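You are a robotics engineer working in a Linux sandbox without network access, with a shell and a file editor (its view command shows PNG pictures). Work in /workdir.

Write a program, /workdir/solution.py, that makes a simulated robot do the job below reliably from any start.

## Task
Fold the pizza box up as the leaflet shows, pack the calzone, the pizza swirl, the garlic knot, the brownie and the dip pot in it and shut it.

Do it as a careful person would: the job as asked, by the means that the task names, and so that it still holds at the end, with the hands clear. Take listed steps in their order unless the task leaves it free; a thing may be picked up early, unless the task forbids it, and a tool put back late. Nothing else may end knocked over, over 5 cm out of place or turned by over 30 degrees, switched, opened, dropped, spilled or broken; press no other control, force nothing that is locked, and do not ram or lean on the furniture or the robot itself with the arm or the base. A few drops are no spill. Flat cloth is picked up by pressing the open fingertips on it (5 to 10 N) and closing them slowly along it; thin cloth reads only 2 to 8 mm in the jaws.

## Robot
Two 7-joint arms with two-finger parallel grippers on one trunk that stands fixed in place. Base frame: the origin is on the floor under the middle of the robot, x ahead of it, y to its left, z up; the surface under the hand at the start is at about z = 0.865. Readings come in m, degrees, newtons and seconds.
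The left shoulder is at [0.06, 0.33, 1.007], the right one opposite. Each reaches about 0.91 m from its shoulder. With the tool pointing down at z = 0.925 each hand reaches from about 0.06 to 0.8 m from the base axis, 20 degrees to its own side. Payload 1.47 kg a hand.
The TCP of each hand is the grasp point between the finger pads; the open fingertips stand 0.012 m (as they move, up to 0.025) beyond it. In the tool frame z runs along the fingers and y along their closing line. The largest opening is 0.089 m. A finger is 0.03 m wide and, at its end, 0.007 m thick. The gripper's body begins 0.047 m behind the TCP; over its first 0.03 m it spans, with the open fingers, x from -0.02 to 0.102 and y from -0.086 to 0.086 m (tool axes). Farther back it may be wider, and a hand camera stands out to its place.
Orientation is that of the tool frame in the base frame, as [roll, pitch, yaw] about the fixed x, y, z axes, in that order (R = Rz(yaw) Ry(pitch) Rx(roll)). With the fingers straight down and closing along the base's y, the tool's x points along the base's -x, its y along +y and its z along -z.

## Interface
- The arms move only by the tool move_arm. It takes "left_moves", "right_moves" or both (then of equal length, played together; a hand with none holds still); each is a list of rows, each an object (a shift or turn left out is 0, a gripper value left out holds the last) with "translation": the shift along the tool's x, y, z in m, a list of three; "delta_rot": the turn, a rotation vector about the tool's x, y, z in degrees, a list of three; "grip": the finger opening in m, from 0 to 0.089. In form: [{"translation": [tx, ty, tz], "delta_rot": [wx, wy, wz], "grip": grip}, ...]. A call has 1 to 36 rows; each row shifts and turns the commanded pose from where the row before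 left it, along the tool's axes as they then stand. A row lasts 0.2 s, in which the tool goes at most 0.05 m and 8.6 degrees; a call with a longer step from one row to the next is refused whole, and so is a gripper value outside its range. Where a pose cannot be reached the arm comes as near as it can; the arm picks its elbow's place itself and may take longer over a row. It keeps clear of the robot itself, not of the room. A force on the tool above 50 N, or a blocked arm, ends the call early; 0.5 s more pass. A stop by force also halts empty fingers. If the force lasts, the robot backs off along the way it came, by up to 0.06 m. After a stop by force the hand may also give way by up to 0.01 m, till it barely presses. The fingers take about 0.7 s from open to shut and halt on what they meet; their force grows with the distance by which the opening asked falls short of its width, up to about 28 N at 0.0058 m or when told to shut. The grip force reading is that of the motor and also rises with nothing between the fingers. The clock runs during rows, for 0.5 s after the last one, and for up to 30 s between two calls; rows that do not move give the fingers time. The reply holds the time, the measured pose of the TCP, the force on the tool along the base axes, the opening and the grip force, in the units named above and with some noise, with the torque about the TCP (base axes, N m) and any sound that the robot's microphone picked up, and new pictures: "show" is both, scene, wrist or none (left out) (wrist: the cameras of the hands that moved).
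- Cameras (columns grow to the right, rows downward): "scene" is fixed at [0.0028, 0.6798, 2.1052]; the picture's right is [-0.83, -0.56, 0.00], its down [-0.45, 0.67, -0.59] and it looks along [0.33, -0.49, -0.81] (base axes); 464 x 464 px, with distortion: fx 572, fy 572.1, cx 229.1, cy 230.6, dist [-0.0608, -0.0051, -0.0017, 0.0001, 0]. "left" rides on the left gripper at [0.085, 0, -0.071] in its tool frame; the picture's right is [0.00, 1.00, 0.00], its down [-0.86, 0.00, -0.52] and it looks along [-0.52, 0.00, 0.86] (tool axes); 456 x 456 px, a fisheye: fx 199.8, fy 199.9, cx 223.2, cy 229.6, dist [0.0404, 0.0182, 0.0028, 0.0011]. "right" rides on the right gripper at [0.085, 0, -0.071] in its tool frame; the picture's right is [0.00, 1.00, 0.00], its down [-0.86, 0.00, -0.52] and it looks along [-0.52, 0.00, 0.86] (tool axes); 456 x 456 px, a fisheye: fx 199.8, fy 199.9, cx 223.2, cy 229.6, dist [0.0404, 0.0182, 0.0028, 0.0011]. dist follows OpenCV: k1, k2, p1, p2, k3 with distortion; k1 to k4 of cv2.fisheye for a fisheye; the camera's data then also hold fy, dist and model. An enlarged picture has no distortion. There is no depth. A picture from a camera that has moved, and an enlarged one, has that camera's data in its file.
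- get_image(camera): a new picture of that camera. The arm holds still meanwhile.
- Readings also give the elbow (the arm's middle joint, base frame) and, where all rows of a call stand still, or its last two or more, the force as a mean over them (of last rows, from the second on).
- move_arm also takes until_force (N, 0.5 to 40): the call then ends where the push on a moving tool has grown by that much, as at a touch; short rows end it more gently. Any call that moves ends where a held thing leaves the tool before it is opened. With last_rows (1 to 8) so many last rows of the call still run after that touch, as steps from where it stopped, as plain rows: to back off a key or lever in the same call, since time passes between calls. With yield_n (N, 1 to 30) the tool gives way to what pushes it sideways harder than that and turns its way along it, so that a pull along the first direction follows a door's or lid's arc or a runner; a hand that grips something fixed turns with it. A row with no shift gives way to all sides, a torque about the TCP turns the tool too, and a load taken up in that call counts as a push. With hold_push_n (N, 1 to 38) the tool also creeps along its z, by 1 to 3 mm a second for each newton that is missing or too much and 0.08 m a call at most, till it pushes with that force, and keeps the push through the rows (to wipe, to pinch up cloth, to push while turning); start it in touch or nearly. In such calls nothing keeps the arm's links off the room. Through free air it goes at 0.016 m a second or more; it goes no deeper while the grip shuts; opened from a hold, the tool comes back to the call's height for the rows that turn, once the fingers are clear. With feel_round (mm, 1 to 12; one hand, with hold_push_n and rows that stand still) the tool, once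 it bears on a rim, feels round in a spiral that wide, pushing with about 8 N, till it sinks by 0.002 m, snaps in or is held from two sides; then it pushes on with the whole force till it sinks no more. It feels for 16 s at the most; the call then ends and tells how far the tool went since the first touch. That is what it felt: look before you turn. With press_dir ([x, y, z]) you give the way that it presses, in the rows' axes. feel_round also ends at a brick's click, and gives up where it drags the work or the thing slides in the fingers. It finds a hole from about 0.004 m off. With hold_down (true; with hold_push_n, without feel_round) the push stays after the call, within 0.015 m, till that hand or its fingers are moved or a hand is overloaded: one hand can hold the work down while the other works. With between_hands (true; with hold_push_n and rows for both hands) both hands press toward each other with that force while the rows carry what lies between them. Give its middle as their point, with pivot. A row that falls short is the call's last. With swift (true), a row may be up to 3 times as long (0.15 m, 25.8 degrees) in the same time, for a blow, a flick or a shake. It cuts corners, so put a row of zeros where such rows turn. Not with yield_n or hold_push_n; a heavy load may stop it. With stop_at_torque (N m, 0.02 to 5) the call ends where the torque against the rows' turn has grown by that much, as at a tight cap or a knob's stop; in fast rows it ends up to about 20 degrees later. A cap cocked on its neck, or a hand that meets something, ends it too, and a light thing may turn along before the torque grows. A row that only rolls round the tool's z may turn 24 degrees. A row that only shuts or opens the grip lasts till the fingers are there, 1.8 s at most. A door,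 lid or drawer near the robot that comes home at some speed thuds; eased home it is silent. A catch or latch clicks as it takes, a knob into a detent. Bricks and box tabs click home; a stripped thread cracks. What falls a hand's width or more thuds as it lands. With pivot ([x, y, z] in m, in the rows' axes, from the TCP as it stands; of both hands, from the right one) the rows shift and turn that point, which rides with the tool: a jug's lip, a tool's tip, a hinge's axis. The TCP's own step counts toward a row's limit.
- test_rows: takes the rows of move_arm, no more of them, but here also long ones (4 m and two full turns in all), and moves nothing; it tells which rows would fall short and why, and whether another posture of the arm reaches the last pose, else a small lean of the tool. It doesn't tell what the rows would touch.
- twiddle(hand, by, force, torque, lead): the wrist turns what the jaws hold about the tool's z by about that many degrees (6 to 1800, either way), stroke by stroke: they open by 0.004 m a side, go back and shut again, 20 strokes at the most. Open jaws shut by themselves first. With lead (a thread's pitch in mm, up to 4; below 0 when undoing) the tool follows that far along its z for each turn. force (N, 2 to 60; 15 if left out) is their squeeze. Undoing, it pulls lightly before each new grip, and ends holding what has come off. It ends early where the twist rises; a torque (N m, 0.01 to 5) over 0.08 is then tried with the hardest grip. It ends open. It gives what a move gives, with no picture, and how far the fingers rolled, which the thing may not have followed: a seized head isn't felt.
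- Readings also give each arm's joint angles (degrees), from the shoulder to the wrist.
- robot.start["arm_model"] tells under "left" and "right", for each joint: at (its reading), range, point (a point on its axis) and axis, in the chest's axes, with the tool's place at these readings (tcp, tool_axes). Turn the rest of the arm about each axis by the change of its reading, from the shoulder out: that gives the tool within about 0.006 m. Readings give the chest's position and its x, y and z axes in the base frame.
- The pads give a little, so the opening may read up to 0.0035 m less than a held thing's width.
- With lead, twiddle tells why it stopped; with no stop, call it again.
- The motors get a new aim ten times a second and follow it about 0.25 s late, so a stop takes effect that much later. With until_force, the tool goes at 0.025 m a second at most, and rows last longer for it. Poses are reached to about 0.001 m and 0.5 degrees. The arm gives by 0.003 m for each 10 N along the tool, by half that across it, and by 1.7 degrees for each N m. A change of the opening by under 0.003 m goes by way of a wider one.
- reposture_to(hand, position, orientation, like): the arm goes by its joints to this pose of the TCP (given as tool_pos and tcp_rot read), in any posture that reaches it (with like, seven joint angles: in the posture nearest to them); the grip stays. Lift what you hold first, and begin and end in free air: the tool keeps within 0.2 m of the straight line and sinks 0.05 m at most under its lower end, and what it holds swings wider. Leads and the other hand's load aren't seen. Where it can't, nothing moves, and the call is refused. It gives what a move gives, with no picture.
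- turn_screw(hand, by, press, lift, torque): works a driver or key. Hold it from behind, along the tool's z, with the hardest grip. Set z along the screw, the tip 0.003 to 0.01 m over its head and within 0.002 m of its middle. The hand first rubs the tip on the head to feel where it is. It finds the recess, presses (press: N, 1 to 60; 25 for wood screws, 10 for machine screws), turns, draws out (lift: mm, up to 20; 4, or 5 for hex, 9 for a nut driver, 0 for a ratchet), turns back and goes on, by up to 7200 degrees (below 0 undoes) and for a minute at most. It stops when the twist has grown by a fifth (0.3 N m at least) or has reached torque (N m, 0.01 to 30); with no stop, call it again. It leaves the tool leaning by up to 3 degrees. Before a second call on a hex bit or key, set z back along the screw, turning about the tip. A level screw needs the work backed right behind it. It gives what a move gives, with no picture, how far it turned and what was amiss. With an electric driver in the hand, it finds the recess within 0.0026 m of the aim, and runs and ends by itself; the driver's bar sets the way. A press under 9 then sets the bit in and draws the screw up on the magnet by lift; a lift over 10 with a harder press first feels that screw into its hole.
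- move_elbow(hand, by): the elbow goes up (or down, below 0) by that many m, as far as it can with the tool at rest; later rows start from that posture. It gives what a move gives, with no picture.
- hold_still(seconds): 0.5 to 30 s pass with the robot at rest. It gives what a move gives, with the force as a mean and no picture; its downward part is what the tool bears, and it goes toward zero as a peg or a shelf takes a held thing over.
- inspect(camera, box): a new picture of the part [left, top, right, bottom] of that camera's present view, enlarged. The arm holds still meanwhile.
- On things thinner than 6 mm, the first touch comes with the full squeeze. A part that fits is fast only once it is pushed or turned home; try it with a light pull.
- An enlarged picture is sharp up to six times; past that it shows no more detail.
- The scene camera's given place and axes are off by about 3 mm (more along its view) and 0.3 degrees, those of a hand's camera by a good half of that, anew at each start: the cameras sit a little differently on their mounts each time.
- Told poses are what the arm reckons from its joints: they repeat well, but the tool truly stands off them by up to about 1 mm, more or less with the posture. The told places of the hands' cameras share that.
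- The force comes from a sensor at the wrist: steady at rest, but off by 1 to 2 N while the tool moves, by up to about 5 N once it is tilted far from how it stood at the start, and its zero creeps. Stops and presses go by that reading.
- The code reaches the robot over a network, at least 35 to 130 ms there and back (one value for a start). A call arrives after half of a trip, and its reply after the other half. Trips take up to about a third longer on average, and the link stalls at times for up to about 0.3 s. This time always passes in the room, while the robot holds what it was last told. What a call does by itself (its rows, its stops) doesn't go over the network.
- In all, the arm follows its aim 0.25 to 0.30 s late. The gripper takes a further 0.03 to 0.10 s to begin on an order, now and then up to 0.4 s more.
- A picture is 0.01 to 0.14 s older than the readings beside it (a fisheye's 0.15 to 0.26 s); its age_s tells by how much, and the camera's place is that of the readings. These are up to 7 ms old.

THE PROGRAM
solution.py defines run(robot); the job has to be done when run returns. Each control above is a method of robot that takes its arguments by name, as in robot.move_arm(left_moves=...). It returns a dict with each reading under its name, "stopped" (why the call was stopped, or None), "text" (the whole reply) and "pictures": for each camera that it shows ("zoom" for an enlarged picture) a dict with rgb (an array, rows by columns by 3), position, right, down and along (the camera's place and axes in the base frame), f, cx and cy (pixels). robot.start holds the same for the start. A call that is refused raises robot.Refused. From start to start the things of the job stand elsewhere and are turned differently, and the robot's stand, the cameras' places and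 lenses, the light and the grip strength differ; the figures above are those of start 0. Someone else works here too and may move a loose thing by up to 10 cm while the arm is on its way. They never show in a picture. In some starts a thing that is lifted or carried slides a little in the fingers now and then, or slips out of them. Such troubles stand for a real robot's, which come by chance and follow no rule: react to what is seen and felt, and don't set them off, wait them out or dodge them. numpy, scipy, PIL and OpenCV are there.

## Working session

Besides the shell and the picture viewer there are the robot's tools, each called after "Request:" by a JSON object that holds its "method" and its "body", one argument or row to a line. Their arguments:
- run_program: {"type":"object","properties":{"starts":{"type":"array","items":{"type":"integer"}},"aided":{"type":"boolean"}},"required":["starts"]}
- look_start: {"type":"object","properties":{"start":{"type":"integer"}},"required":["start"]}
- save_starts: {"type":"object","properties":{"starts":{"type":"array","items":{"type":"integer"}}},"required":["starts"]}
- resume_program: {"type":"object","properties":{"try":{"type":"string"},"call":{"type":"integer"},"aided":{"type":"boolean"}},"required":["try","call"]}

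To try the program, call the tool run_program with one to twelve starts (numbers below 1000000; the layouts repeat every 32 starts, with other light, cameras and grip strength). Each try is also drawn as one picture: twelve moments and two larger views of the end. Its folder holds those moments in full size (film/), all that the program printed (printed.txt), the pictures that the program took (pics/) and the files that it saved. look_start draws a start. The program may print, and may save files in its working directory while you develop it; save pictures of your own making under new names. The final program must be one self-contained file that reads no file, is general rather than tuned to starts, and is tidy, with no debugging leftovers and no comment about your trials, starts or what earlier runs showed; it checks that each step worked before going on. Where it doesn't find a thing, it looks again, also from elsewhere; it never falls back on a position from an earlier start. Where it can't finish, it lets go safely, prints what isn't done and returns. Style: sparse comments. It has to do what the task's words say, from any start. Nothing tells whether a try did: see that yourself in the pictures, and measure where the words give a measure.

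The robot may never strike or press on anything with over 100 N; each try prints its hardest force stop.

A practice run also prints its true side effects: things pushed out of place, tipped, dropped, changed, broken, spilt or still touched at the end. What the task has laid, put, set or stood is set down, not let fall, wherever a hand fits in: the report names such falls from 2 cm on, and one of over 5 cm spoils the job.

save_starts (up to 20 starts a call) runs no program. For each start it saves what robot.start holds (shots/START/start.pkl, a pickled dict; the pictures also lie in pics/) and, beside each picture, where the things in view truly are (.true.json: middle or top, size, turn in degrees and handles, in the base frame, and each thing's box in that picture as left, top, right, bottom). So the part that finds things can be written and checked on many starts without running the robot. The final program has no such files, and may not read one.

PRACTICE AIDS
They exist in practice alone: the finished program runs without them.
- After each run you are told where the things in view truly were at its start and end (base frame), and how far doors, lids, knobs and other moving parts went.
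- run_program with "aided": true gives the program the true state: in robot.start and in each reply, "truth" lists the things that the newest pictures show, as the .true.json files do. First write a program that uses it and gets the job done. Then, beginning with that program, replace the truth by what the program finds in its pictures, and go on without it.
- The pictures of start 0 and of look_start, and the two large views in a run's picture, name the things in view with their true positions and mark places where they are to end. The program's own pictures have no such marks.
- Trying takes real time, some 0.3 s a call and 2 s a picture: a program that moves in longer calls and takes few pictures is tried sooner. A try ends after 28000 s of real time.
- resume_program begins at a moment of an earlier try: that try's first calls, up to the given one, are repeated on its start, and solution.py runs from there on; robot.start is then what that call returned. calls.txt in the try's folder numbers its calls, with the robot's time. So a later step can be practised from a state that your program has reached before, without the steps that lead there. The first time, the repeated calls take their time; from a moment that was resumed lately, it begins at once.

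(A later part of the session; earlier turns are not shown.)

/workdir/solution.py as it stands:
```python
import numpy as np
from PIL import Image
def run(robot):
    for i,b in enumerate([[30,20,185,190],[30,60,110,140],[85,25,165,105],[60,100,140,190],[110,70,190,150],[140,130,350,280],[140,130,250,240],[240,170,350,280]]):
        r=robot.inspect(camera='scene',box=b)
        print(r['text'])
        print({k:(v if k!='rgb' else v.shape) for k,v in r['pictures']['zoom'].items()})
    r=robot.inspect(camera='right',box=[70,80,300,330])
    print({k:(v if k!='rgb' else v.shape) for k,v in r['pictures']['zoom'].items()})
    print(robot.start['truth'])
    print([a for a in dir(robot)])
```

View /workdir/view/a.png

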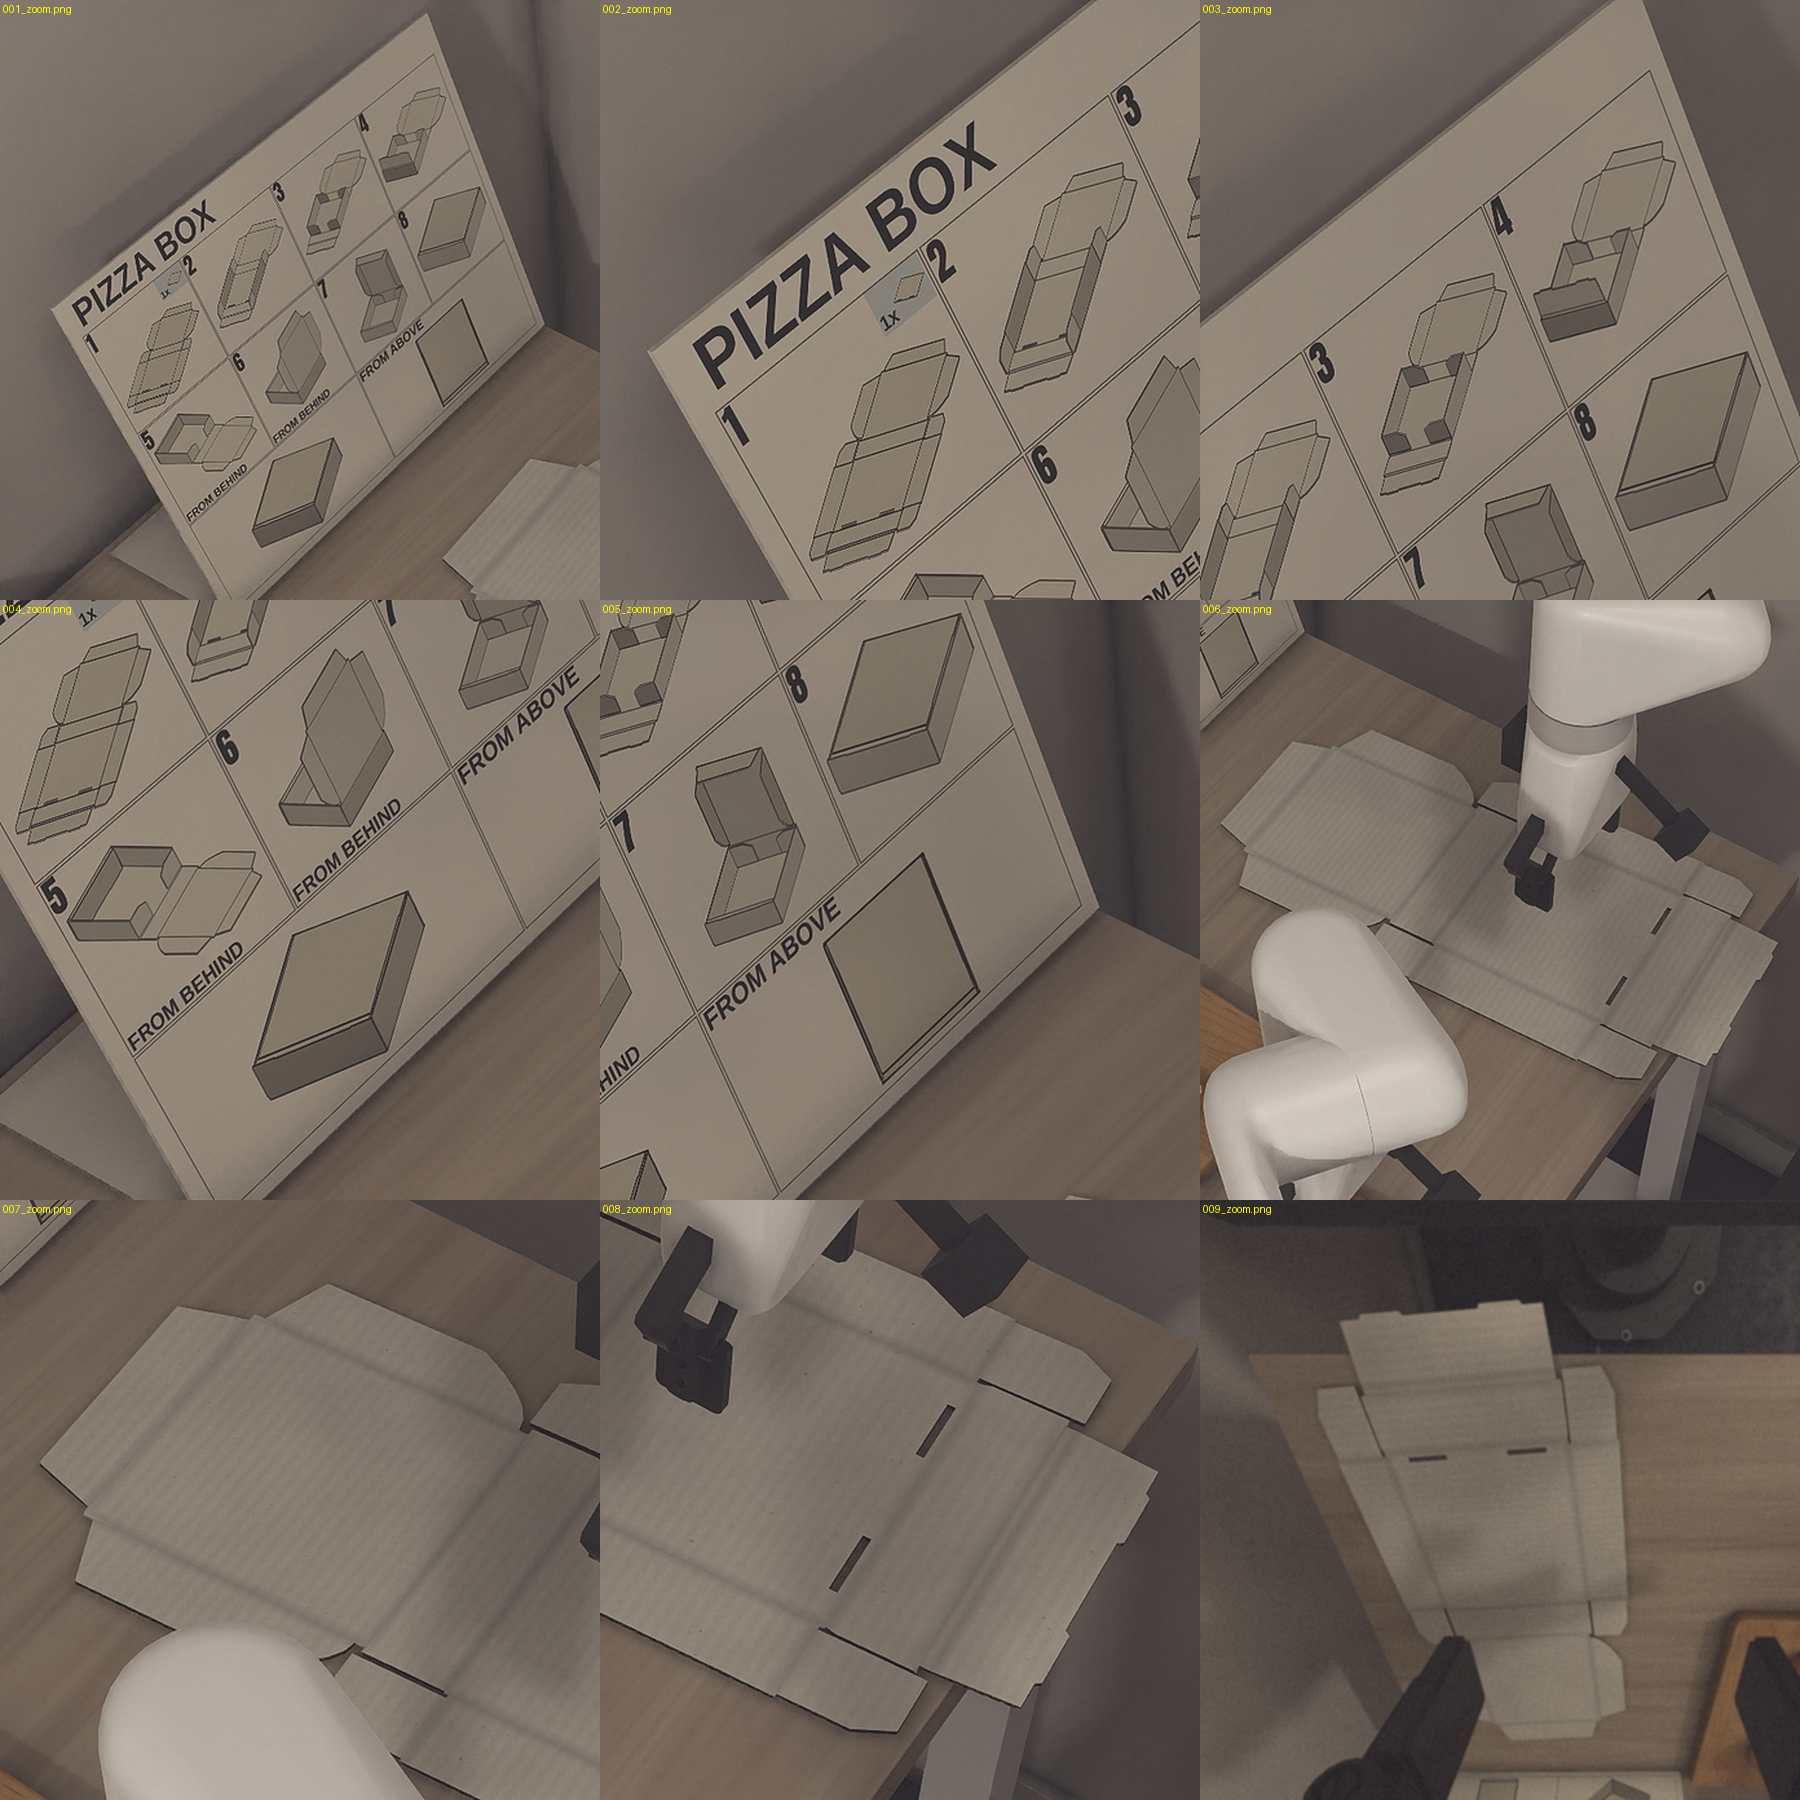

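```bash
cd /workdir; python3 - <<'E'
import json,pickle,numpy as np,collections
C=collections.Counter()
for i in range(32):
    T={}
    for c in ['scene','left','right']:
        for t in json.load(open(f'shots/{i}/pics/000_{c}.true.json'))['things']: T[t['name']]=t
    for n in T:C[n]+=1
    d=pickle.load(open(f'shots/{i}/start.pkl','rb'))
    p=d['pictures']['scene']
    print(i,d['left_tool_pos'],d['right_tool_pos'],d['left_tcp_rot'],d['right_tcp_rot'],p['position'],p['f'],p['rgb'].shape, d['chest position'], T['pizza box']['foot_top_z'])
print(C)
E
```

```text
0 [0.37, 0.2781, 1.0968] [0.3892, -0.0464, 1.1294] [-180.0, 0.0, -180.0] [-179.9, -0.1, 180.0] [0.0028 0.6798 2.1052] 572.0 (464, 464, 3) [0.0001, 0.0001, 1.0068] [0.865, 0.868]
1 [0.3149, 0.2329, 1.1754] [0.483, -0.0864, 1.1418] [-180.0, 0.0, 180.0] [-180.0, 0.0, 180.0] [0.4598 0.5576 1.8045] 432.0 (464, 464, 3) [0.0001, 0.0001, 1.007] [0.865, 0.868]
2 [0.36, 0.1543, 1.1633] [0.4013, -0.2302, 1.0987] [-180.0, 0.0, -180.0] [-180.0, 0.0, -180.0] [0.3154 0.5909 1.6655] 518.1 (464, 464, 3) [0.0001, -0.0, 1.0068] [0.865, 0.868]
3 [0.3826, 0.0822, 1.1656] [0.3505, -0.1745, 1.1707] [180.0, 0.0, 180.0] [180.0, 0.0, 179.9] [0.2021 0.6355 1.5633] 520.4 (464, 464, 3) [0.0001, -0.0001, 1.0069] [0.865, 0.868]
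4 [0.3476, 0.1804, 1.1759] [0.3751, -0.1135, 1.1386] [180.0, 0.0, 180.0] [180.0, 0.1, -180.0] [0.4057 0.4826 1.8341] 438.3 (464, 464, 3) [0.0, 0.0001, 1.0071] [0.865, 0.868]
5 [0.4007, 0.2313, 1.1022] [0.385, -0.0712, 1.1451] [-180.0, -0.1, -180.0] [-180.0, 0.0, -180.0] [0.1579 0.7796 1.496 ] 454.3 (464, 464, 3) [-0.0, 0.0, 1.007] [0.865, 0.868]
6 [0.3702, 0.1269, 1.1989] [0.3593, -0.1564, 1.1494] [-180.0, 0.0, 180.0] [180.0, 0.0, 179.9] [ 0.0883 -0.5188  1.7876] 344.4 (464, 464, 3) [0.0001, 0.0001, 1.0071] [0.865, 0.868]
7 [0.3642, 0.2853, 1.2011] [0.3195, -0.0251, 1.1534] [180.0, -0.2, 179.9] [180.0, 0.0, 179.9] [-0.125   0.6392  1.9791] 582.7 (464, 464, 3) [0.0, 0.0001, 1.007] [0.865, 0.868]
8 [0.3804, 0.2638, 1.1233] [0.3896, -0.0423, 1.184] [-180.0, 0.0, 180.0] [-180.0, 0.0, 180.0] [0.0886 1.4546 1.8977] 582.7 (464, 464, 3) [-0.0, -0.0001, 1.007] [0.865, 0.868]
9 [0.3267, 0.216, 1.1629] [0.4606, -0.0428, 1.1069] [-179.9, -0.1, 180.0] [-179.9, -0.1, 179.9] [0.3733 0.7752 1.6721] 440.6 (464, 464, 3) [-0.0, -0.0001, 1.0069] [0.865, 0.868]
10 [0.3315, 0.2085, 1.1485] [0.3815, -0.0858, 1.204] [180.0, 0.0, 180.0] [-180.0, 0.0, 180.0] [0.1625 1.0776 1.6609] 582.7 (464, 464, 3) [-0.0, -0.0002, 1.0069] [0.865, 0.868]
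11 [0.3831, 0.0817, 1.172] [0.3388, -0.1963, 1.1308] [-180.0, 0.0, -180.0] [180.0, 0.1, 180.0] [0.3029 0.6495 1.5425] 389.8 (464, 464, 3) [0.0, -0.0, 1.007] [0.865, 0.868]
12 [0.3842, 0.0779, 1.1381] [0.3153, -0.232, 1.19] [-180.0, -0.1, -179.8] [-180.0, 0.0, -180.0] [0.2786 0.5508 1.4928] 419.4 (464, 464, 3) [0.0, 0.0, 1.0069] [0.865, 0.868]
13 [0.37, 0.1283, 1.124] [0.3609, -0.1512, 1.1362] [-180.0, 0.0, -180.0] [-180.0, -0.1, -179.9] [0.28   0.6941 1.4898] 407.8 (464, 464, 3) [0.0001, -0.0001, 1.0069] [0.865, 0.868]
14 [0.3778, 0.1045, 1.1314] [0.3367, -0.199, 1.1448] [179.9, 0.0, -179.9] [180.0, 0.0, 180.0] [0.4808 0.426  1.7811] 358.2 (464, 464, 3) [0.0, -0.0001, 1.0069] [0.865, 0.868]
15 [0.3653, 0.1416, 1.1247] [0.3592, -0.1564, 1.1308] [180.0, 0.0, 179.9] [-180.0, 0.0, 180.0] [0.3176 0.5537 1.7125] 418.7 (464, 464, 3) [-0.0001, -0.0001, 1.0071] [0.865, 0.868]
16 [0.3838, 0.0799, 1.0998] [0.3395, -0.1946, 1.2064] [180.0, 0.0, 179.9] [-180.0, 0.0, 180.0] [0.2501 0.5531 1.6262] 474.9 (464, 464, 3) [0.0001, -0.0, 1.007] [0.865, 0.868]
17 [0.3597, 0.1551, 1.203] [0.3632, -0.1472, 1.1665] [180.0, -0.1, -179.8] [180.0, 0.0, 179.9] [0.5262 0.5144 1.7729] 420.8 (464, 464, 3) [0.0, 0.0002, 1.0069] [0.865, 0.868]
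18 [0.3261, 0.2167, 1.1651] [0.372, -0.122, 1.165] [180.0, 0.0, 180.0] [-180.0, 0.0, 180.0] [0.2907 0.7828 1.5808] 401.0 (464, 464, 3) [0.0001, -0.0001, 1.0071] [0.865, 0.868]
19 [0.3206, 0.2249, 1.2032] [0.3653, -0.1411, 1.1169] [-179.9, 0.0, 180.0] [180.0, 0.0, -180.0] [0.4515 0.5231 1.815 ] 502.5 (464, 464, 3) [-0.0, 0.0, 1.007] [0.865, 0.868]
20 [0.3488, 0.1768, 1.1603] [0.3685, -0.1315, 1.1605] [-179.7, -0.1, 179.9] [-179.9, 0.0, 179.9] [0.1071 0.3273 1.7956] 428.0 (464, 464, 3) [-0.0, -0.0, 1.0069] [0.865, 0.868]
21 [0.3468, 0.1816, 1.139] [0.3827, -0.082, 1.1323] [180.0, 0.0, -180.0] [-179.8, -0.1, 180.0] [-0.1319  0.9259  2.3006] 582.7 (464, 464, 3) [-0.0002, 0.0001, 1.0069] [0.865, 0.868]
22 [0.3751, 0.111, 1.1233] [0.3604, -0.1535, 1.1764] [179.9, 0.0, 180.0] [-180.0, 0.0, 179.9] [0.1358 0.0656 1.9098] 389.7 (464, 464, 3) [0.0, -0.0, 1.0073] [0.865, 0.868]
23 [0.3583, 0.158, 1.17] [0.3452, -0.1856, 1.158] [-180.0, 0.0, 179.9] [-179.9, 0.0, -180.0] [0.4064 0.4599 1.792 ] 441.3 (464, 464, 3) [-0.0001, 0.0, 1.0071] [0.865, 0.868]
24 [0.4567, 0.288, 1.104] [0.3857, -0.067, 1.1369] [-180.0, 0.0, -180.0] [-179.9, 0.0, -180.0] [0.2765 0.1995 1.9274] 403.7 (464, 464, 3) [0.0, -0.0001, 1.007] [0.865, 0.868]
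25 [0.3729, 0.274, 1.1088] [0.3862, -0.064, 1.1571] [-180.0, 0.0, -180.0] [180.0, 0.0, -180.0] [ 0.1316 -0.4152  1.8034] 365.4 (464, 464, 3) [-0.0, 0.0001, 1.0072] [0.865, 0.868]
26 [0.3402, 0.1934, 1.158] [0.3507, -0.1746, 1.2046] [179.8, 0.0, 179.9] [180.0, 0.0, 180.0] [0.2657 0.7071 1.5416] 418.6 (464, 464, 3) [-0.0001, -0.0, 1.0072] [0.865, 0.868]
27 [0.378, 0.1019, 1.1833] [0.3602, -0.1533, 1.1824] [-180.0, 0.0, 179.9] [180.0, 0.0, 180.0] [ 0.4258 -0.3055  1.955 ] 331.5 (464, 464, 3) [-0.0001, -0.0001, 1.007] [0.865, 0.868]
28 [0.3827, 0.0842, 1.1645] [0.3458, -0.1835, 1.1326] [-180.0, 0.0, 179.9] [-180.0, 0.1, -180.0] [0.1253 0.7877 1.7475] 582.7 (464, 464, 3) [0.0, 0.0001, 1.007] [0.865, 0.868]
29 [0.3398, 0.1931, 1.2033] [0.3702, -0.1267, 1.1766] [180.0, -0.1, 179.9] [179.9, 0.0, 179.9] [0.0025 0.8647 2.3021] 582.7 (464, 464, 3) [-0.0, 0.0, 1.0071] [0.865, 0.868]
30 [0.3994, 0.2329, 1.1669] [0.3708, -0.1275, 1.1998] [-179.8, 0.0, 180.0] [180.0, 0.1, -180.0] [0.467  0.4664 1.824 ] 450.3 (464, 464, 3) [-0.0002, 0.0002, 1.0069] [0.865, 0.868]
31 [0.3156, 0.3388, 1.1783] [0.3911, -0.0153, 1.1661] [179.9, 0.2, -180.0] [-179.8, 0.0, 179.9] [0.2825 0.8929 1.5722] 508.1 (464, 464, 3) [0.0, 0.0001, 1.007] [0.865, 0.868]
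Counter({'pizza box': 32, 'calzone': 32, 'pizza box inside': 32, 'pizza swirl': 32, 'garlic knot': 32, 'brownie': 32, 'dip pot': 32, 'pizza box left side': 32, 'pizza box left front ear': 32, 'pizza box front wall': 32, 'pizza box wall top': 32, 'pizza box inner wall': 32, 'serving board': 29, 'pizza box right front ear': 25, 'pizza box right side': 24, 'pizza box left back ear': 18, 'pizza box back wall': 14, 'slice of bread': 12, 'pizza box left lid wing': 1, 'pizza box right back ear': 1, 'toaster browning dial': 1})
```

View /workdir/view/b.png

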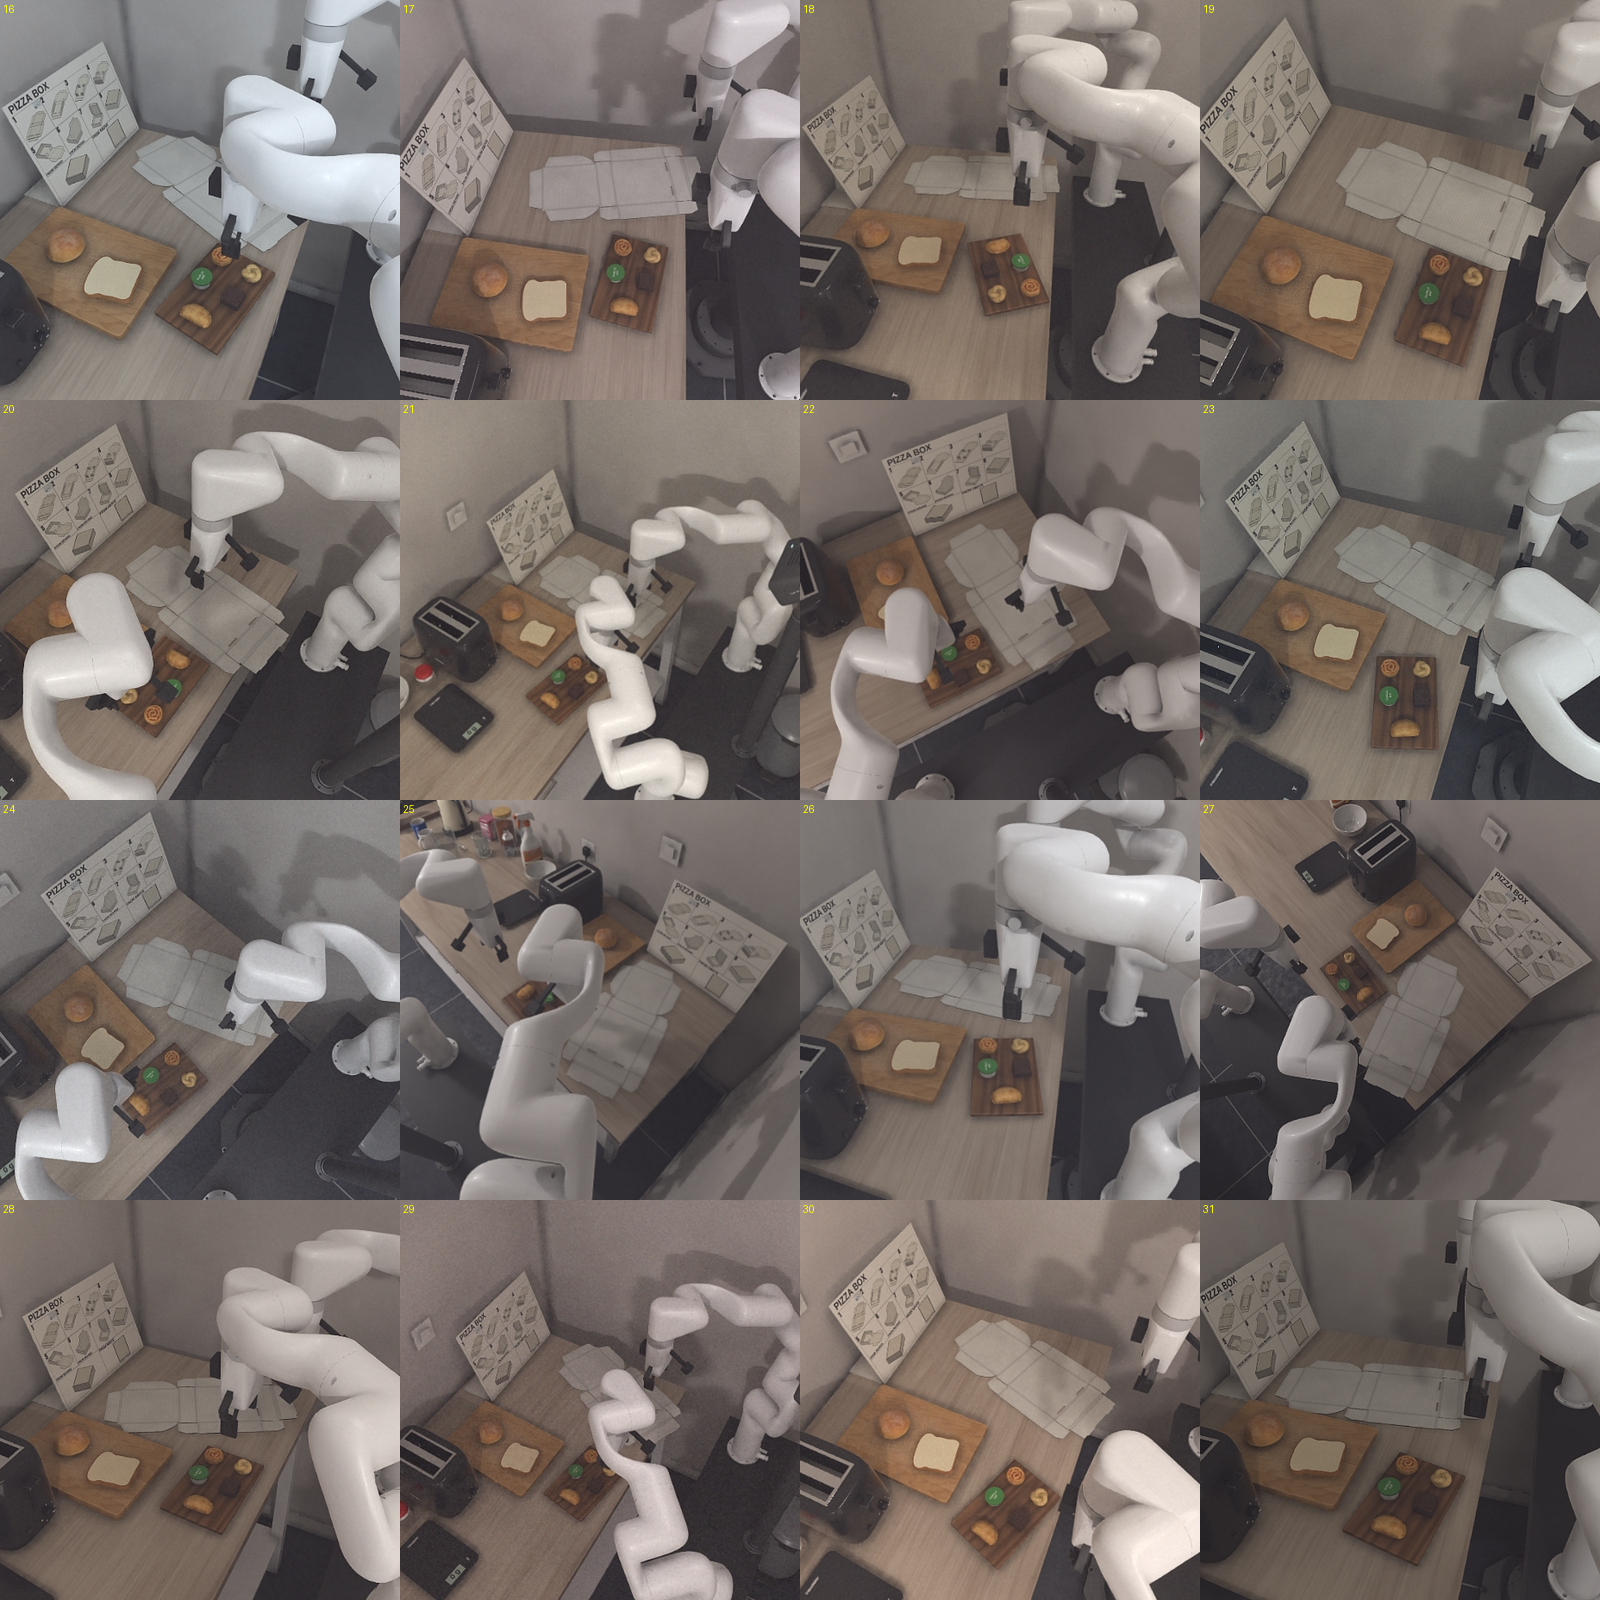

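```bash
cd /workdir; python3 - <<'E'
import json,pickle,numpy as np,collections
A=collections.defaultdict(list)
for i in range(32):
    T={}
    for c in ['scene','left','right']:
        for t in json.load(open(f'shots/{i}/pics/000_{c}.true.json'))['things']: T[t['name']]=t
    b=T['pizza box'];c=np.array(b['centre'])
    d=c-np.array(T['pizza box inner wall']['centre']);a=np.arctan2(d[1],d[0])
    R=np.array([[np.cos(a),np.sin(a),0],[-np.sin(a),np.cos(a),0],[0,0,1]])
    for n,t in T.items():
        if n.startswith('pizza box'):
            for k in ['centre','pivot','top']:
                if k in t:A[n,k].append(R@(t[k]-c))
            if 'handles' in t:A[n,'h'].append(R@(t['handles'][0]-c))
            if 'axis' in t:A[n,'axis'].append(R@t['axis']/1000)
            if 'shut_open' in t:A[n,'so'].append(np.array(t['shut_open'])/1000)
    if 'serving board' in T:
        s=T['serving board'];a2=np.radians(s['yaw']);R2=np.array([[np.cos(a2),np.sin(a2),0],[-np.sin(a2),np.cos(a2),0],[0,0,1]])
        print(i,'board rel',(R@(s['centre']-c)*1000).round(), round((s['yaw']-np.degrees(a))), [((R2@(np.array(T[n]['centre'])-s['centre'])*1000)[:2].round().tolist(),round(T[n]['yaw']-s['yaw'])) for n in ['calzone','pizza swirl','garlic knot','brownie','dip pot']])
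for k,v in sorted(A.items()):print(k,len(v),(np.mean(v,0)*1000).round(1),(np.std(v,0)*1000).round(1))
E
```

```text
0 board rel [-13. 472.   5.] -87 [([-74.0, 1.0], 94), ([80.0, 42.0], 4), ([78.0, -41.0], 4), ([-1.0, -40.0], 4), ([0.0, 42.0], 4)]
2 board rel [-50. 291.   5.] -94 [([-74.0, 1.0], 94), ([81.0, 42.0], 4), ([79.0, -40.0], 4), ([1.0, -41.0], 4), ([0.0, 41.0], 4)]
3 board rel [  7. 359.   5.] -108 [([-73.0, 0.0], 94), ([80.0, 43.0], 4), ([78.0, -39.0], 4), ([-0.0, -40.0], 4), ([-0.0, 43.0], 4)]
4 board rel [-121.  313.    5.] 109 [([-74.0, 1.0], -266), ([81.0, 42.0], 4), ([78.0, -40.0], 4), ([-0.0, -40.0], 4), ([0.0, 42.0], 4)]
5 board rel [-13. 337.   5.] -102 [([-74.0, 1.0], 94), ([80.0, 42.0], 4), ([77.0, -40.0], 4), ([-1.0, -40.0], 4), ([-0.0, 42.0], 4)]
6 board rel [-87. 317.   5.] 86 [([-74.0, 1.0], -266), ([80.0, 42.0], 4), ([78.0, -40.0], 4), ([-0.0, -40.0], 4), ([0.0, 42.0], 4)]
7 board rel [190. 334.   5.] -123 [([-74.0, 0.0], 94), ([81.0, 41.0], 4), ([78.0, -40.0], 4), ([0.0, -40.0], 4), ([1.0, 42.0], 4)]
8 board rel [-97. 287.   5.] 72 [([-73.0, 1.0], 94), ([80.0, 41.0], 4), ([78.0, -41.0], 4), ([-0.0, -41.0], 4), ([1.0, 42.0], 4)]
10 board rel [-158.  313.    5.] 113 [([-74.0, 1.0], -266), ([80.0, 41.0], 4), ([78.0, -41.0], 4), ([0.0, -40.0], 4), ([-0.0, 41.0], 4)]
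11 board rel [ 52. 296.   5.] -116 [([-73.0, 0.0], 94), ([81.0, 42.0], 4), ([78.0, -40.0], 4), ([0.0, -40.0], 4), ([1.0, 42.0], 4)]
12 board rel [ 49. 316.   5.] -90 [([-74.0, 0.0], 94), ([80.0, 42.0], 4), ([78.0, -40.0], 4), ([-0.0, -40.0], 4), ([-0.0, 42.0], 4)]
13 board rel [ 49. 323.   5.] -100 [([-73.0, 0.0], 94), ([80.0, 42.0], 4), ([78.0, -40.0], 4), ([0.0, -40.0], 4), ([1.0, 42.0], 4)]
14 board rel [129. 350.   5.] -125 [([-74.0, -0.0], 94), ([80.0, 42.0], 4), ([78.0, -40.0], 4), ([0.0, -40.0], 4), ([-1.0, 42.0], 4)]
15 board rel [-72. 261.   5.] -86 [([-74.0, -0.0], 94), ([80.0, 43.0], 4), ([78.0, -39.0], 4), ([-0.0, -40.0], 4), ([-1.0, 42.0], 4)]
16 board rel [-200.  246.    5.] -78 [([-74.0, 1.0], 94), ([80.0, 42.0], 4), ([78.0, -41.0], 4), ([-1.0, -40.0], 4), ([0.0, 42.0], 4)]
17 board rel [ 83. 325.   5.] -111 [([-74.0, -1.0], 94), ([79.0, 43.0], 4), ([78.0, -39.0], 4), ([0.0, -40.0], 4), ([-1.0, 42.0], 4)]
18 board rel [-27. 434.   5.] 108 [([-74.0, 1.0], -266), ([80.0, 42.0], 4), ([78.0, -40.0], 4), ([0.0, -40.0], 4), ([1.0, 42.0], 4)]
20 board rel [-20. 273.   5.] 97 [([-73.0, -1.0], -266), ([80.0, 42.0], 4), ([78.0, -39.0], 4), ([0.0, -40.0], 4), ([-0.0, 42.0], 4)]
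21 board rel [-121.  414.    5.] -93 [([-74.0, 1.0], 94), ([80.0, 42.0], 4), ([78.0, -40.0], 4), ([0.0, -39.0], 4), ([0.0, 43.0], 4)]
22 board rel [-52. 277.   5.] -96 [([-73.0, 1.0], 94), ([81.0, 42.0], 4), ([78.0, -40.0], 4), ([-0.0, -40.0], 4), ([1.0, 42.0], 4)]
23 board rel [-140.  360.    5.] -57 [([-74.0, -0.0], 94), ([80.0, 42.0], 4), ([79.0, -39.0], 4), ([1.0, -40.0], 4), ([-0.0, 42.0], 4)]
24 board rel [ 66. 346.   5.] -117 [([-74.0, 1.0], 94), ([80.0, 42.0], 4), ([78.0, -40.0], 4), ([-0.0, -40.0], 4), ([0.0, 42.0], 4)]
25 board rel [-29. 292.   5.] -108 [([-74.0, 1.0], 94), ([80.0, 41.0], 4), ([78.0, -41.0], 4), ([-0.0, -40.0], 4), ([0.0, 42.0], 4)]
26 board rel [-143.  331.    5.] -69 [([-74.0, -0.0], 94), ([80.0, 42.0], 4), ([78.0, -40.0], 4), ([-0.0, -40.0], 4), ([-1.0, 42.0], 4)]
27 board rel [129. 287.   5.] 63 [([-74.0, -0.0], -266), ([80.0, 42.0], 4), ([78.0, -41.0], 4), ([-0.0, -40.0], 4), ([0.0, 41.0], 4)]
28 board rel [ 62. 335.   5.] -122 [([-74.0, -1.0], 94), ([79.0, 42.0], 4), ([78.0, -40.0], 4), ([0.0, -40.0], 4), ([-0.0, 42.0], 4)]
29 board rel [-178.  326.    5.] -75 [([-73.0, 1.0], 94), ([80.0, 42.0], 4), ([78.0, -40.0], 4), ([0.0, -40.0], 4), ([1.0, 42.0], 4)]
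30 board rel [-169.  384.    5.] -90 [([-74.0, 1.0], 94), ([80.0, 42.0], 4), ([78.0, -41.0], 4), ([-1.0, -40.0], 4), ([0.0, 43.0], 4)]
31 board rel [-51. 374.   5.] -109 [([-73.0, 0.0], 94), ([79.0, 42.0], 4), ([78.0, -40.0], 4), ([-0.0, -40.0], 4), ([0.0, 42.0], 4)]
('pizza box', 'centre') 32 [0. 0. 0.] [0. 0. 0.]
('pizza box back wall', 'axis') 14 [ 0. -1.  0.] [0. 0. 0.]
('pizza box back wall', 'centre') 14 [ 1.158e+02 -1.000e-01  0.000e+00] [0.4 0.6 0. ]
('pizza box back wall', 'pivot') 14 [91.6 -0.1  0. ] [0.4 0.6 0. ]
('pizza box back wall', 'so') 14 [90.  0.] [0. 0.]
('pizza box front wall', 'axis') 32 [0. 1. 0.] [0. 0. 0.]
('pizza box front wall', 'centre') 32 [-115.8   -0.2    0. ] [0.4 0.4 0.2]
('pizza box front wall', 'pivot') 32 [-91.6  -0.1   0. ] [0.5 0.4 0. ]
('pizza box front wall', 'so') 32 [90.  0.] [0. 0.]
('pizza box inner wall', 'axis') 32 [0. 1. 0.] [0. 0. 0.]
('pizza box inner wall', 'centre') 32 [-170.2   -0.     0. ] [0.4 0.  0.2]
('pizza box inner wall', 'h') 32 [-185.8   -0.     0. ] [0.3 0.5 0.2]
('pizza box inner wall', 'pivot') 32 [-1.465e+02 -1.000e-01  0.000e+00] [0.4 0.4 0.2]
('pizza box inner wall', 'so') 32 [90.  0.] [0. 0.]
('pizza box inside', 'top') 32 [ 1.6 -0.   2. ] [0.5 0.4 0. ]
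('pizza box left back ear', 'axis') 18 [ 0. -1.  0.] [0. 0. 0.]
('pizza box left back ear', 'centre') 18 [115.1 110.6   0. ] [0.7 0.6 0. ]
('pizza box left back ear', 'h') 18 [135.7 100.8   0. ] [0.6 0.7 0. ]
('pizza box left back ear', 'pivot') 18 [ 88.2 111.1   0. ] [0.6 0.6 0. ]
('pizza box left back ear', 'so') 18 [90.  0.] [0. 0.]
('pizza box left front ear', 'axis') 32 [0. 1. 0.] [0. 0. 0.]
('pizza box left front ear', 'centre') 32 [-117.5  110.3    0. ] [0.6 0.4 0.2]
('pizza box left front ear', 'h') 32 [-140.2  100.7    0. ] [0.6 0.4 0.2]
('pizza box left front ear', 'pivot') 32 [-88.3 111.2   0. ] [0.6 0.4 0.2]
('pizza box left front ear', 'so') 32 [90.  0.] [0. 0.]
('pizza box left lid wing', 'axis') 1 [1. 0. 0.] [0. 0. 0.]
('pizza box left lid wing', 'centre') 1 [229.2 101.2   0. ] [0. 0. 0.]
('pizza box left lid wing', 'h') 1 [240.5 114.2   0. ] [0. 0. 0.]
('pizza box left lid wing', 'pivot') 1 [225.9  82.2   0. ] [0. 0. 0.]
('pizza box left lid wing', 'so') 1 [90.  0.] [0. 0.]
('pizza box left side', 'axis') 32 [ 1. -0.  0.] [0. 0. 0.]
('pizza box left side', 'centre') 32 [-1.000e-01  1.106e+02  0.000e+00] [0.6 0.4 0.2]
('pizza box left side', 'pivot') 32 [-0.1 86.4  0. ] [0.6 0.4 0. ]
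('pizza box left side', 'so') 32 [90.  0.] [0. 0.]
('pizza box right back ear', 'axis') 1 [ 0. -1.  0.] [0. 0. 0.]
('pizza box right back ear', 'centre') 1 [ 115.  -109.8    0. ] [0. 0. 0.]
('pizza box right back ear', 'h') 1 [ 135.6 -105.5    0. ] [0. 0. 0.]
('pizza box right back ear', 'pivot') 1 [  87.9 -110.9    0. ] [0. 0. 0.]
('pizza box right back ear', 'so') 1 [90.  0.] [0. 0.]
('pizza box right front ear', 'axis') 25 [0. 1. 0.] [0. 0. 0.]
('pizza box right front ear', 'centre') 25 [-117.5 -110.7    0. ] [0.4 0.3 0.2]
('pizza box right front ear', 'h') 25 [-140.2 -106.3    0. ] [0.4 0.4 0.2]
('pizza box right front ear', 'pivot') 25 [ -88.3 -111.3    0. ] [0.4 0.3 0. ]
('pizza box right front ear', 'so') 25 [90.  0.] [0. 0.]
('pizza box right side', 'axis') 24 [-1.  0.  0.] [0. 0. 0.]
('pizza box right side', 'centre') 24 [  -0.  -110.8    0. ] [0.4 0.4 0. ]
('pizza box right side', 'pivot') 24 [ -0.  -86.6   0. ] [0.4 0.4 0. ]
('pizza box right side', 'so') 24 [90.  0.] [0. 0.]
('pizza box wall top', 'axis') 32 [0. 1. 0.] [0. 0. 0.]
('pizza box wall top', 'centre') 32 [-1.432e+02 -1.000e-01  0.000e+00] [0.5 0.3 0.2]
('pizza box wall top', 'pivot') 32 [-139.6   -0.2    0. ] [0.4 0.4 0.2]
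('pizza box wall top', 'so') 32 [90.  0.] [0. 0.]
```

```bash
cd /workdir; mkdir -p dev; cat > dev/lib0.py <<'E'
import numpy as np, cv2, pickle, time
from scipy.spatial.transform import Rotation as Rot
np.set_printoptions(precision=4, suppress=True, linewidth=200)
def A(*v): return np.array(v, float)
def unit(v): v=np.asarray(v,float); return v/np.linalg.norm(v)
def rot(axis, deg): return Rot.from_rotvec(unit(axis)*np.radians(deg)).as_matrix()
X,Y,Z=np.eye(3)
DOWN=np.diag([-1.,1,-1])
def tool(z, x):
    z=unit(z); x=unit(np.asarray(x,float)-z*np.dot(x,z)); return np.column_stack([x,np.cross(z,x),z])
class Bot:
    def __init__(s, robot):
        s.r=robot; s.last=robot.start; s.cmd={}
        for h in('left','right'): s.sync(h)
        s.t0=time.time()
    def pose(s,h):
        return np.array(s.last[h+'_tool_pos']), Rot.from_euler('xyz',s.last[h+'_tcp_rot'],degrees=True).as_matrix()
    def sync(s,h): s.cmd[h]=s.pose(h)
    def force(s,h): return np.array(s.last[h+'_force'])
    def rows(s,h,way,step,turn):
        p,R=s.cmd[h]; out=[]
        for w in way:
            q=p if w[0] is None else np.asarray(w[0],float); Q=R if w[1] is None else w[1]
            g=w[2] if len(w)>2 else None
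            rv=Rot.from_matrix(R.T@Q).as_rotvec()
            n=max(1,int(np.ceil(np.linalg.norm(q-p)/step-1e-6)),int(np.ceil(np.degrees(np.linalg.norm(rv))/turn-1e-6)))
            if len(w)>3: n=max(n,w[3])
            d=(q-p)/n; dR=Rot.from_rotvec(rv/n).as_matrix()
            for i in range(n):
                row={'translation':(R.T@d).tolist(),'delta_rot':np.degrees(rv/n).tolist()}
                if g is not None: row['grip']=float(g)
                p=p+d; R=R@dR; out.append((row,p,R))
        return out
    def move(s,left=None,right=None,step=.04,turn=8,log=True,resync=True,**kw):
        if resync:
            for h,w in(('left',left),('right',right)):
                if w: s.sync(h)
        P={h:s.rows(h,w,step,turn) for h,w in(('left',left),('right',right)) if w}
        n=max(len(v) for v in P.values())
        for h,v in P.items():
            v+= [({},v[-1][1],v[-1][2])]*(n-len(v))
        show=kw.pop('show',None)
        for i in range(0,n,36):
            a={h+'_moves':[e[0] for e in v[i:i+36]] for h,v in P.items()}
            if show and i+36>=n: a['show']=show
            s.last=s.r.move_arm(**a,**kw)
            for h,v in P.items(): s.cmd[h]=v[i:i+36][-1][1:]
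            if s.last['stopped']: break
        if log:
            for h in P:
                p,R=s.pose(h)
                print(f"#{s.r._n} t{s.last['time_s']} {h} p{p} err{((p-s.cmd[h][0])*1000).round(1)} ang{np.degrees(Rot.from_matrix(R.T@s.cmd[h][1]).magnitude()):.1f} F{s.last[h+'_force']} gap{s.last[h+'_finger_gap']} gf{s.last[h+'_finger_force']} J{np.round(s.last[h+'_joint angles']).astype(int).tolist()}", s.last['stopped'] or '', extra(s.last))
        return s.last
    def pic(s,cam): 
        r=s.r.get_image(camera=cam); s.truth=r.get('truth'); return r['pictures'][cam]
    def zoom(s,cam,box):
        r=s.r.inspect(camera=cam,box=[int(v) for v in box]); s.truth=r.get('truth'); return r['pictures']['zoom']
def extra(r):
    return ' | '.join(l for l in r['text'].split('\n') if not l.startswith(('left_','right_','chest','time_s')))
def project(c,P):
    P=np.atleast_2d(P)-c['position']
    x,y,z=P@c['right'],P@c['down'],P@c['along']
    if c.get('model')=='fisheye':
        r=np.hypot(x,y)+1e-12; t=np.arctan2(r,z); k=c['dist']
        s=t*(1+k[0]*t**2+k[1]*t**4+k[2]*t**6+k[3]*t**8)/r; u,v=x*s,y*s
    else:
        u,v=x/z,y/z
        if 'dist' in c:
            k1,k2,p1,p2,k3=c['dist']; q=u*u+v*v; s=1+k1*q+k2*q*q+k3*q**3
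            u,v=u*s+2*p1*u*v+p2*(q+2*u*u), v*s+p1*(q+2*v*v)+2*p2*u*v
    return np.column_stack([c['f']*u+c['cx'],c.get('fy',c['f'])*v+c['cy']])
def boxframe(truth):
    T={t['name']:t for t in truth}
    c=np.array(T['pizza box']['centre']); d=c-np.array(T['pizza box inner wall']['centre'])
    a=np.arctan2(d[1],d[0]); c[2]=T['pizza box']['foot_top_z'][0]
    return c,rot(Z,np.degrees(a))
def angles(truth):
    return ' '.join(f"{t['name'][10:]}={t['now']:.0f}" for t in truth if 'now' in t and t['name'].startswith('pizza'))+' '+str([(t['centre'],t['yaw'],t['tilt']) for t in truth if t['name']=='pizza box'])
E
cat > dev/e1.py <<'E'
def run(robot):
    b=Bot(robot)
    c,B=boxframe(robot.start['truth'])
    b.move(left=[(A(.3,.35,1.15),DOWN)])
    def look(P,h,along=-Z,dn=None):
        dn=B@X if dn is None else dn
        along=unit(along);dn=unit(dn-along*np.dot(dn,along))
        z=.857*along+.515*dn*-1; 
        # tool z and x from the camera's axes
        z=.857*along-.515*dn; x=-.515*along-.857*dn
        R=tool(z,x); cam=P-along*h
        b.move(right=[(cam-R@A(.085,0,-.071),R)])
    t=time.time()
    for xx in(-.12,0.0,.11,.24):
        look(c+B@A(xx,0,0),.25)
        b.pic('right')
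        for bx in ([123,150,233,260],[213,150,323,260]): b.zoom('right',bx)
        print(time.time()-t)
    look(A(.95,-.15,1.0),.33,A(1,0,-.5),-Z*-1)
    b.pic('right')
    b.pic('scene')
E
cat > mk <<'E'
#!/bin/bash
cd /workdir; cat "$@" > solution.py; python3 -m py_compile solution.py
E
chmod +x mk; ./mk dev/lib0.py dev/e1.py
```

```text
(no output)
```

Request:
{"method": "run_program", "body": {
  "starts": [0],
  "aided": true
}}

```text
start 0: the program ran to its end; ended at 10 s after 20 calls; force stops 0; side effects: none; picture: runs/004_start0/film.png
truly, at the start (base frame, m): pizza box middle [0.454, -0.167, 0.866], turned -86.0 degrees; calzone middle [0.4, 0.377, 0.888], turned 11.0 degrees; pizza box inside top [0.456, -0.167, 0.868], turned -86.0 degrees; pizza swirl middle [0.459, 0.229, 0.886], turned -79.0 degrees; garlic knot middle [0.377, 0.221, 0.888], turned -79.0 degrees; brownie middle [0.368, 0.299, 0.887], turned -79.0 degrees; dip pot middle [0.45, 0.308, 0.888], turned -79.0 degrees; serving board middle [0.408, 0.303, 0.871], turned -83.0 degrees; pizza box left side middle [0.446, -0.056, 0.866], turned to 0.0 degrees (shut 90.0, open 0.0); pizza box left front ear middle [0.329, -0.065, 0.866], turned to -0.0 degrees (shut 90.0, open 0.0); pizza box front wall middle [0.339, -0.175, 0.866], turned to -0.0 degrees (shut 90.0, open 0.0); pizza box wall top middle [0.311, -0.177, 0.866], turned to -0.0 degrees (shut 90.0, open 0.0); pizza box inner wall middle [0.285, -0.179, 0.866], turned to -0.0 degrees (shut 90.0, open 0.0); pizza box left back ear middle [0.561, -0.048, 0.866], turned to 0.0 degrees (shut 90.0, open 0.0); pizza box back wall middle [0.57, -0.159, 0.866], turned to -0.0 degrees (shut 90.0, open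 0.0); slice of bread middle [0.645, 0.24, 0.893], turned -80.0 degrees
truly, at the end (base frame, m): pizza box middle [0.454, -0.167, 0.866], turned -86.0 degrees; calzone middle [0.4, 0.377, 0.888], turned 11.0 degrees; pizza box inside top [0.456, -0.167, 0.868], turned -86.0 degrees; pizza swirl middle [0.459, 0.229, 0.886], turned -79.0 degrees; garlic knot middle [0.377, 0.221, 0.888], turned -79.0 degrees; brownie middle [0.368, 0.299, 0.887], turned -79.0 degrees; dip pot middle [0.45, 0.308, 0.888], turned -79.0 degrees; pizza box leaflet middle [0.966, -0.136, 1.01], turned -89.0 degrees; pizza box lid flap middle [0.786, -0.143, 0.866], turned to 0.0 degrees (shut 90.0, open 0.0); pizza box lid middle [0.68, -0.151, 0.866], turned to 0.0 degrees (shut 90.0, open 0.0); pizza box right lid wing middle [0.69, -0.251, 0.866], turned to 0.0 degrees (shut 90.0, open 0.0); pizza box left lid wing middle [0.676, -0.05, 0.866], turned to 0.0 degrees (shut 90.0, open 0.0); serving board middle [0.408, 0.303, 0.871], turned -83.0 degrees; pizza box back wall middle [0.57, -0.159, 0.866], turned to -0.0 degrees (shut 90.0, open 0.0); pizza box right back ear middle [0.577, -0.269, 0.866], turned to 0.0 degrees (shut 90.0, open 0.0); pizza box left back ear middle [0.561, -0.048, 0.866], turned to 0.0 degrees (shut 90.0, open 0.0)
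truly, parts that move: pizza box left side turns from 90 (shut) to 0 (open) degrees: 0 at the start, 0 to 0 on the way, 0 at the end; pizza box left front ear turns from 90 (shut) to 0 (open) degrees: -0 at the start, -0 to -0 on the way, -0 at the end; pizza box front wall turns from 90 (shut) to 0 (open) degrees: -0 at the start, -0 to -0 on the way, -0 at the end; pizza box wall top turns from 90 (shut) to 0 (open) degrees: -0 at the start, -0 to -0 on the way, -0 at the end; pizza box inner wall turns from 90 (shut) to 0 (open) degrees: -0 at the start, -0 to -0 on the way, -0 at the end; pizza box left back ear turns from 90 (shut) to 0 (open) degrees: 0 at the start, 0 to 0 on the way, 0 at the end; pizza box back wall turns from 90 (shut) to 0 (open) degrees: -0 at the start, -0 to -0 on the way, -0 at the end; pizza box right side turns from 90 (shut) to 0 (open) degrees: 0 at the start, 0 to 0 on the way, 0 at the end
#2 t1.2 left p[0.2997 0.3494 1.1498] err[-0.3 -0.6 -0.2] ang0.2 F[0.0, -0.3, 0.1] gap0.0887 gf0.0 J[58, -55, -28, 120, -24, 110, -148]  left joints allow a turn about the tool's z of: [90.0, -360.0]
#3 t2.8 right p[ 0.3701 -0.1723  1.0111] err[-0.4  0.6  0.7] ang0.2 F[0.4, 0.4, -0.1] gap0.0887 gf0.2 J[28, 0, -8, 109, 9, 101, -164]  right joints allow a turn about the tool's z of: [330.0, -10.0]
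5.503642320632935
#7 t4.5 right p[ 0.4911 -0.1651  1.0101] err[ 0.9 -0.7 -0.3] ang0.1 F[0.2, -0.1, -0.2] gap0.0887 gf0.1 J[23, 24, -8, 77, 9, 109, -169]  right joints allow a turn about the tool's z of: [360.0, -10.0]
10.08047103881836
#11 t6.0 right p[ 0.5711 -0.1584  1.0097] err[-28.8  -1.8  -0.7] ang0.3 F[0.1, 0.1, -0.4] gap0.0887 gf0.1 J[17, 56, -6, 25, 11, 130, -167]  right hand out of reach, approached as far as the arm can: row 3 (row 3: the arm is stretched; short by 0.028 m and 0.0 degrees) | right joints allow a turn about the tool's z of: [350.0, -10.0]
15.511475801467896
#15 t7.1 right p[ 0.5719 -0.1589  1.0104] err[-157.7  -11.5    0. ] ang0.3 F[0.4, -0.1, -0.2] gap0.0887 gf0.2 J[16, 57, -5, 23, 11, 130, -167]  right hand out of reach, approached as far as the arm can: row 1 (row 1: the arm is stretched; short by 0.039 m and 0.0 degrees) | right joints allow a turn about the tool's z of: [350.0, -10.0]
19.55481767654419
#19 t9.7 right p[ 0.7651 -0.1509  1.1324] err[ 0.4 -0.9 -0.8] ang0.5 F[-0.2, 0.7, -0.2] gap0.0887 gf0.1 J[20, 30, -5, 62, -7, 58, -162]  right joints allow a turn about the tool's z of: [360.0, -20.0]
```

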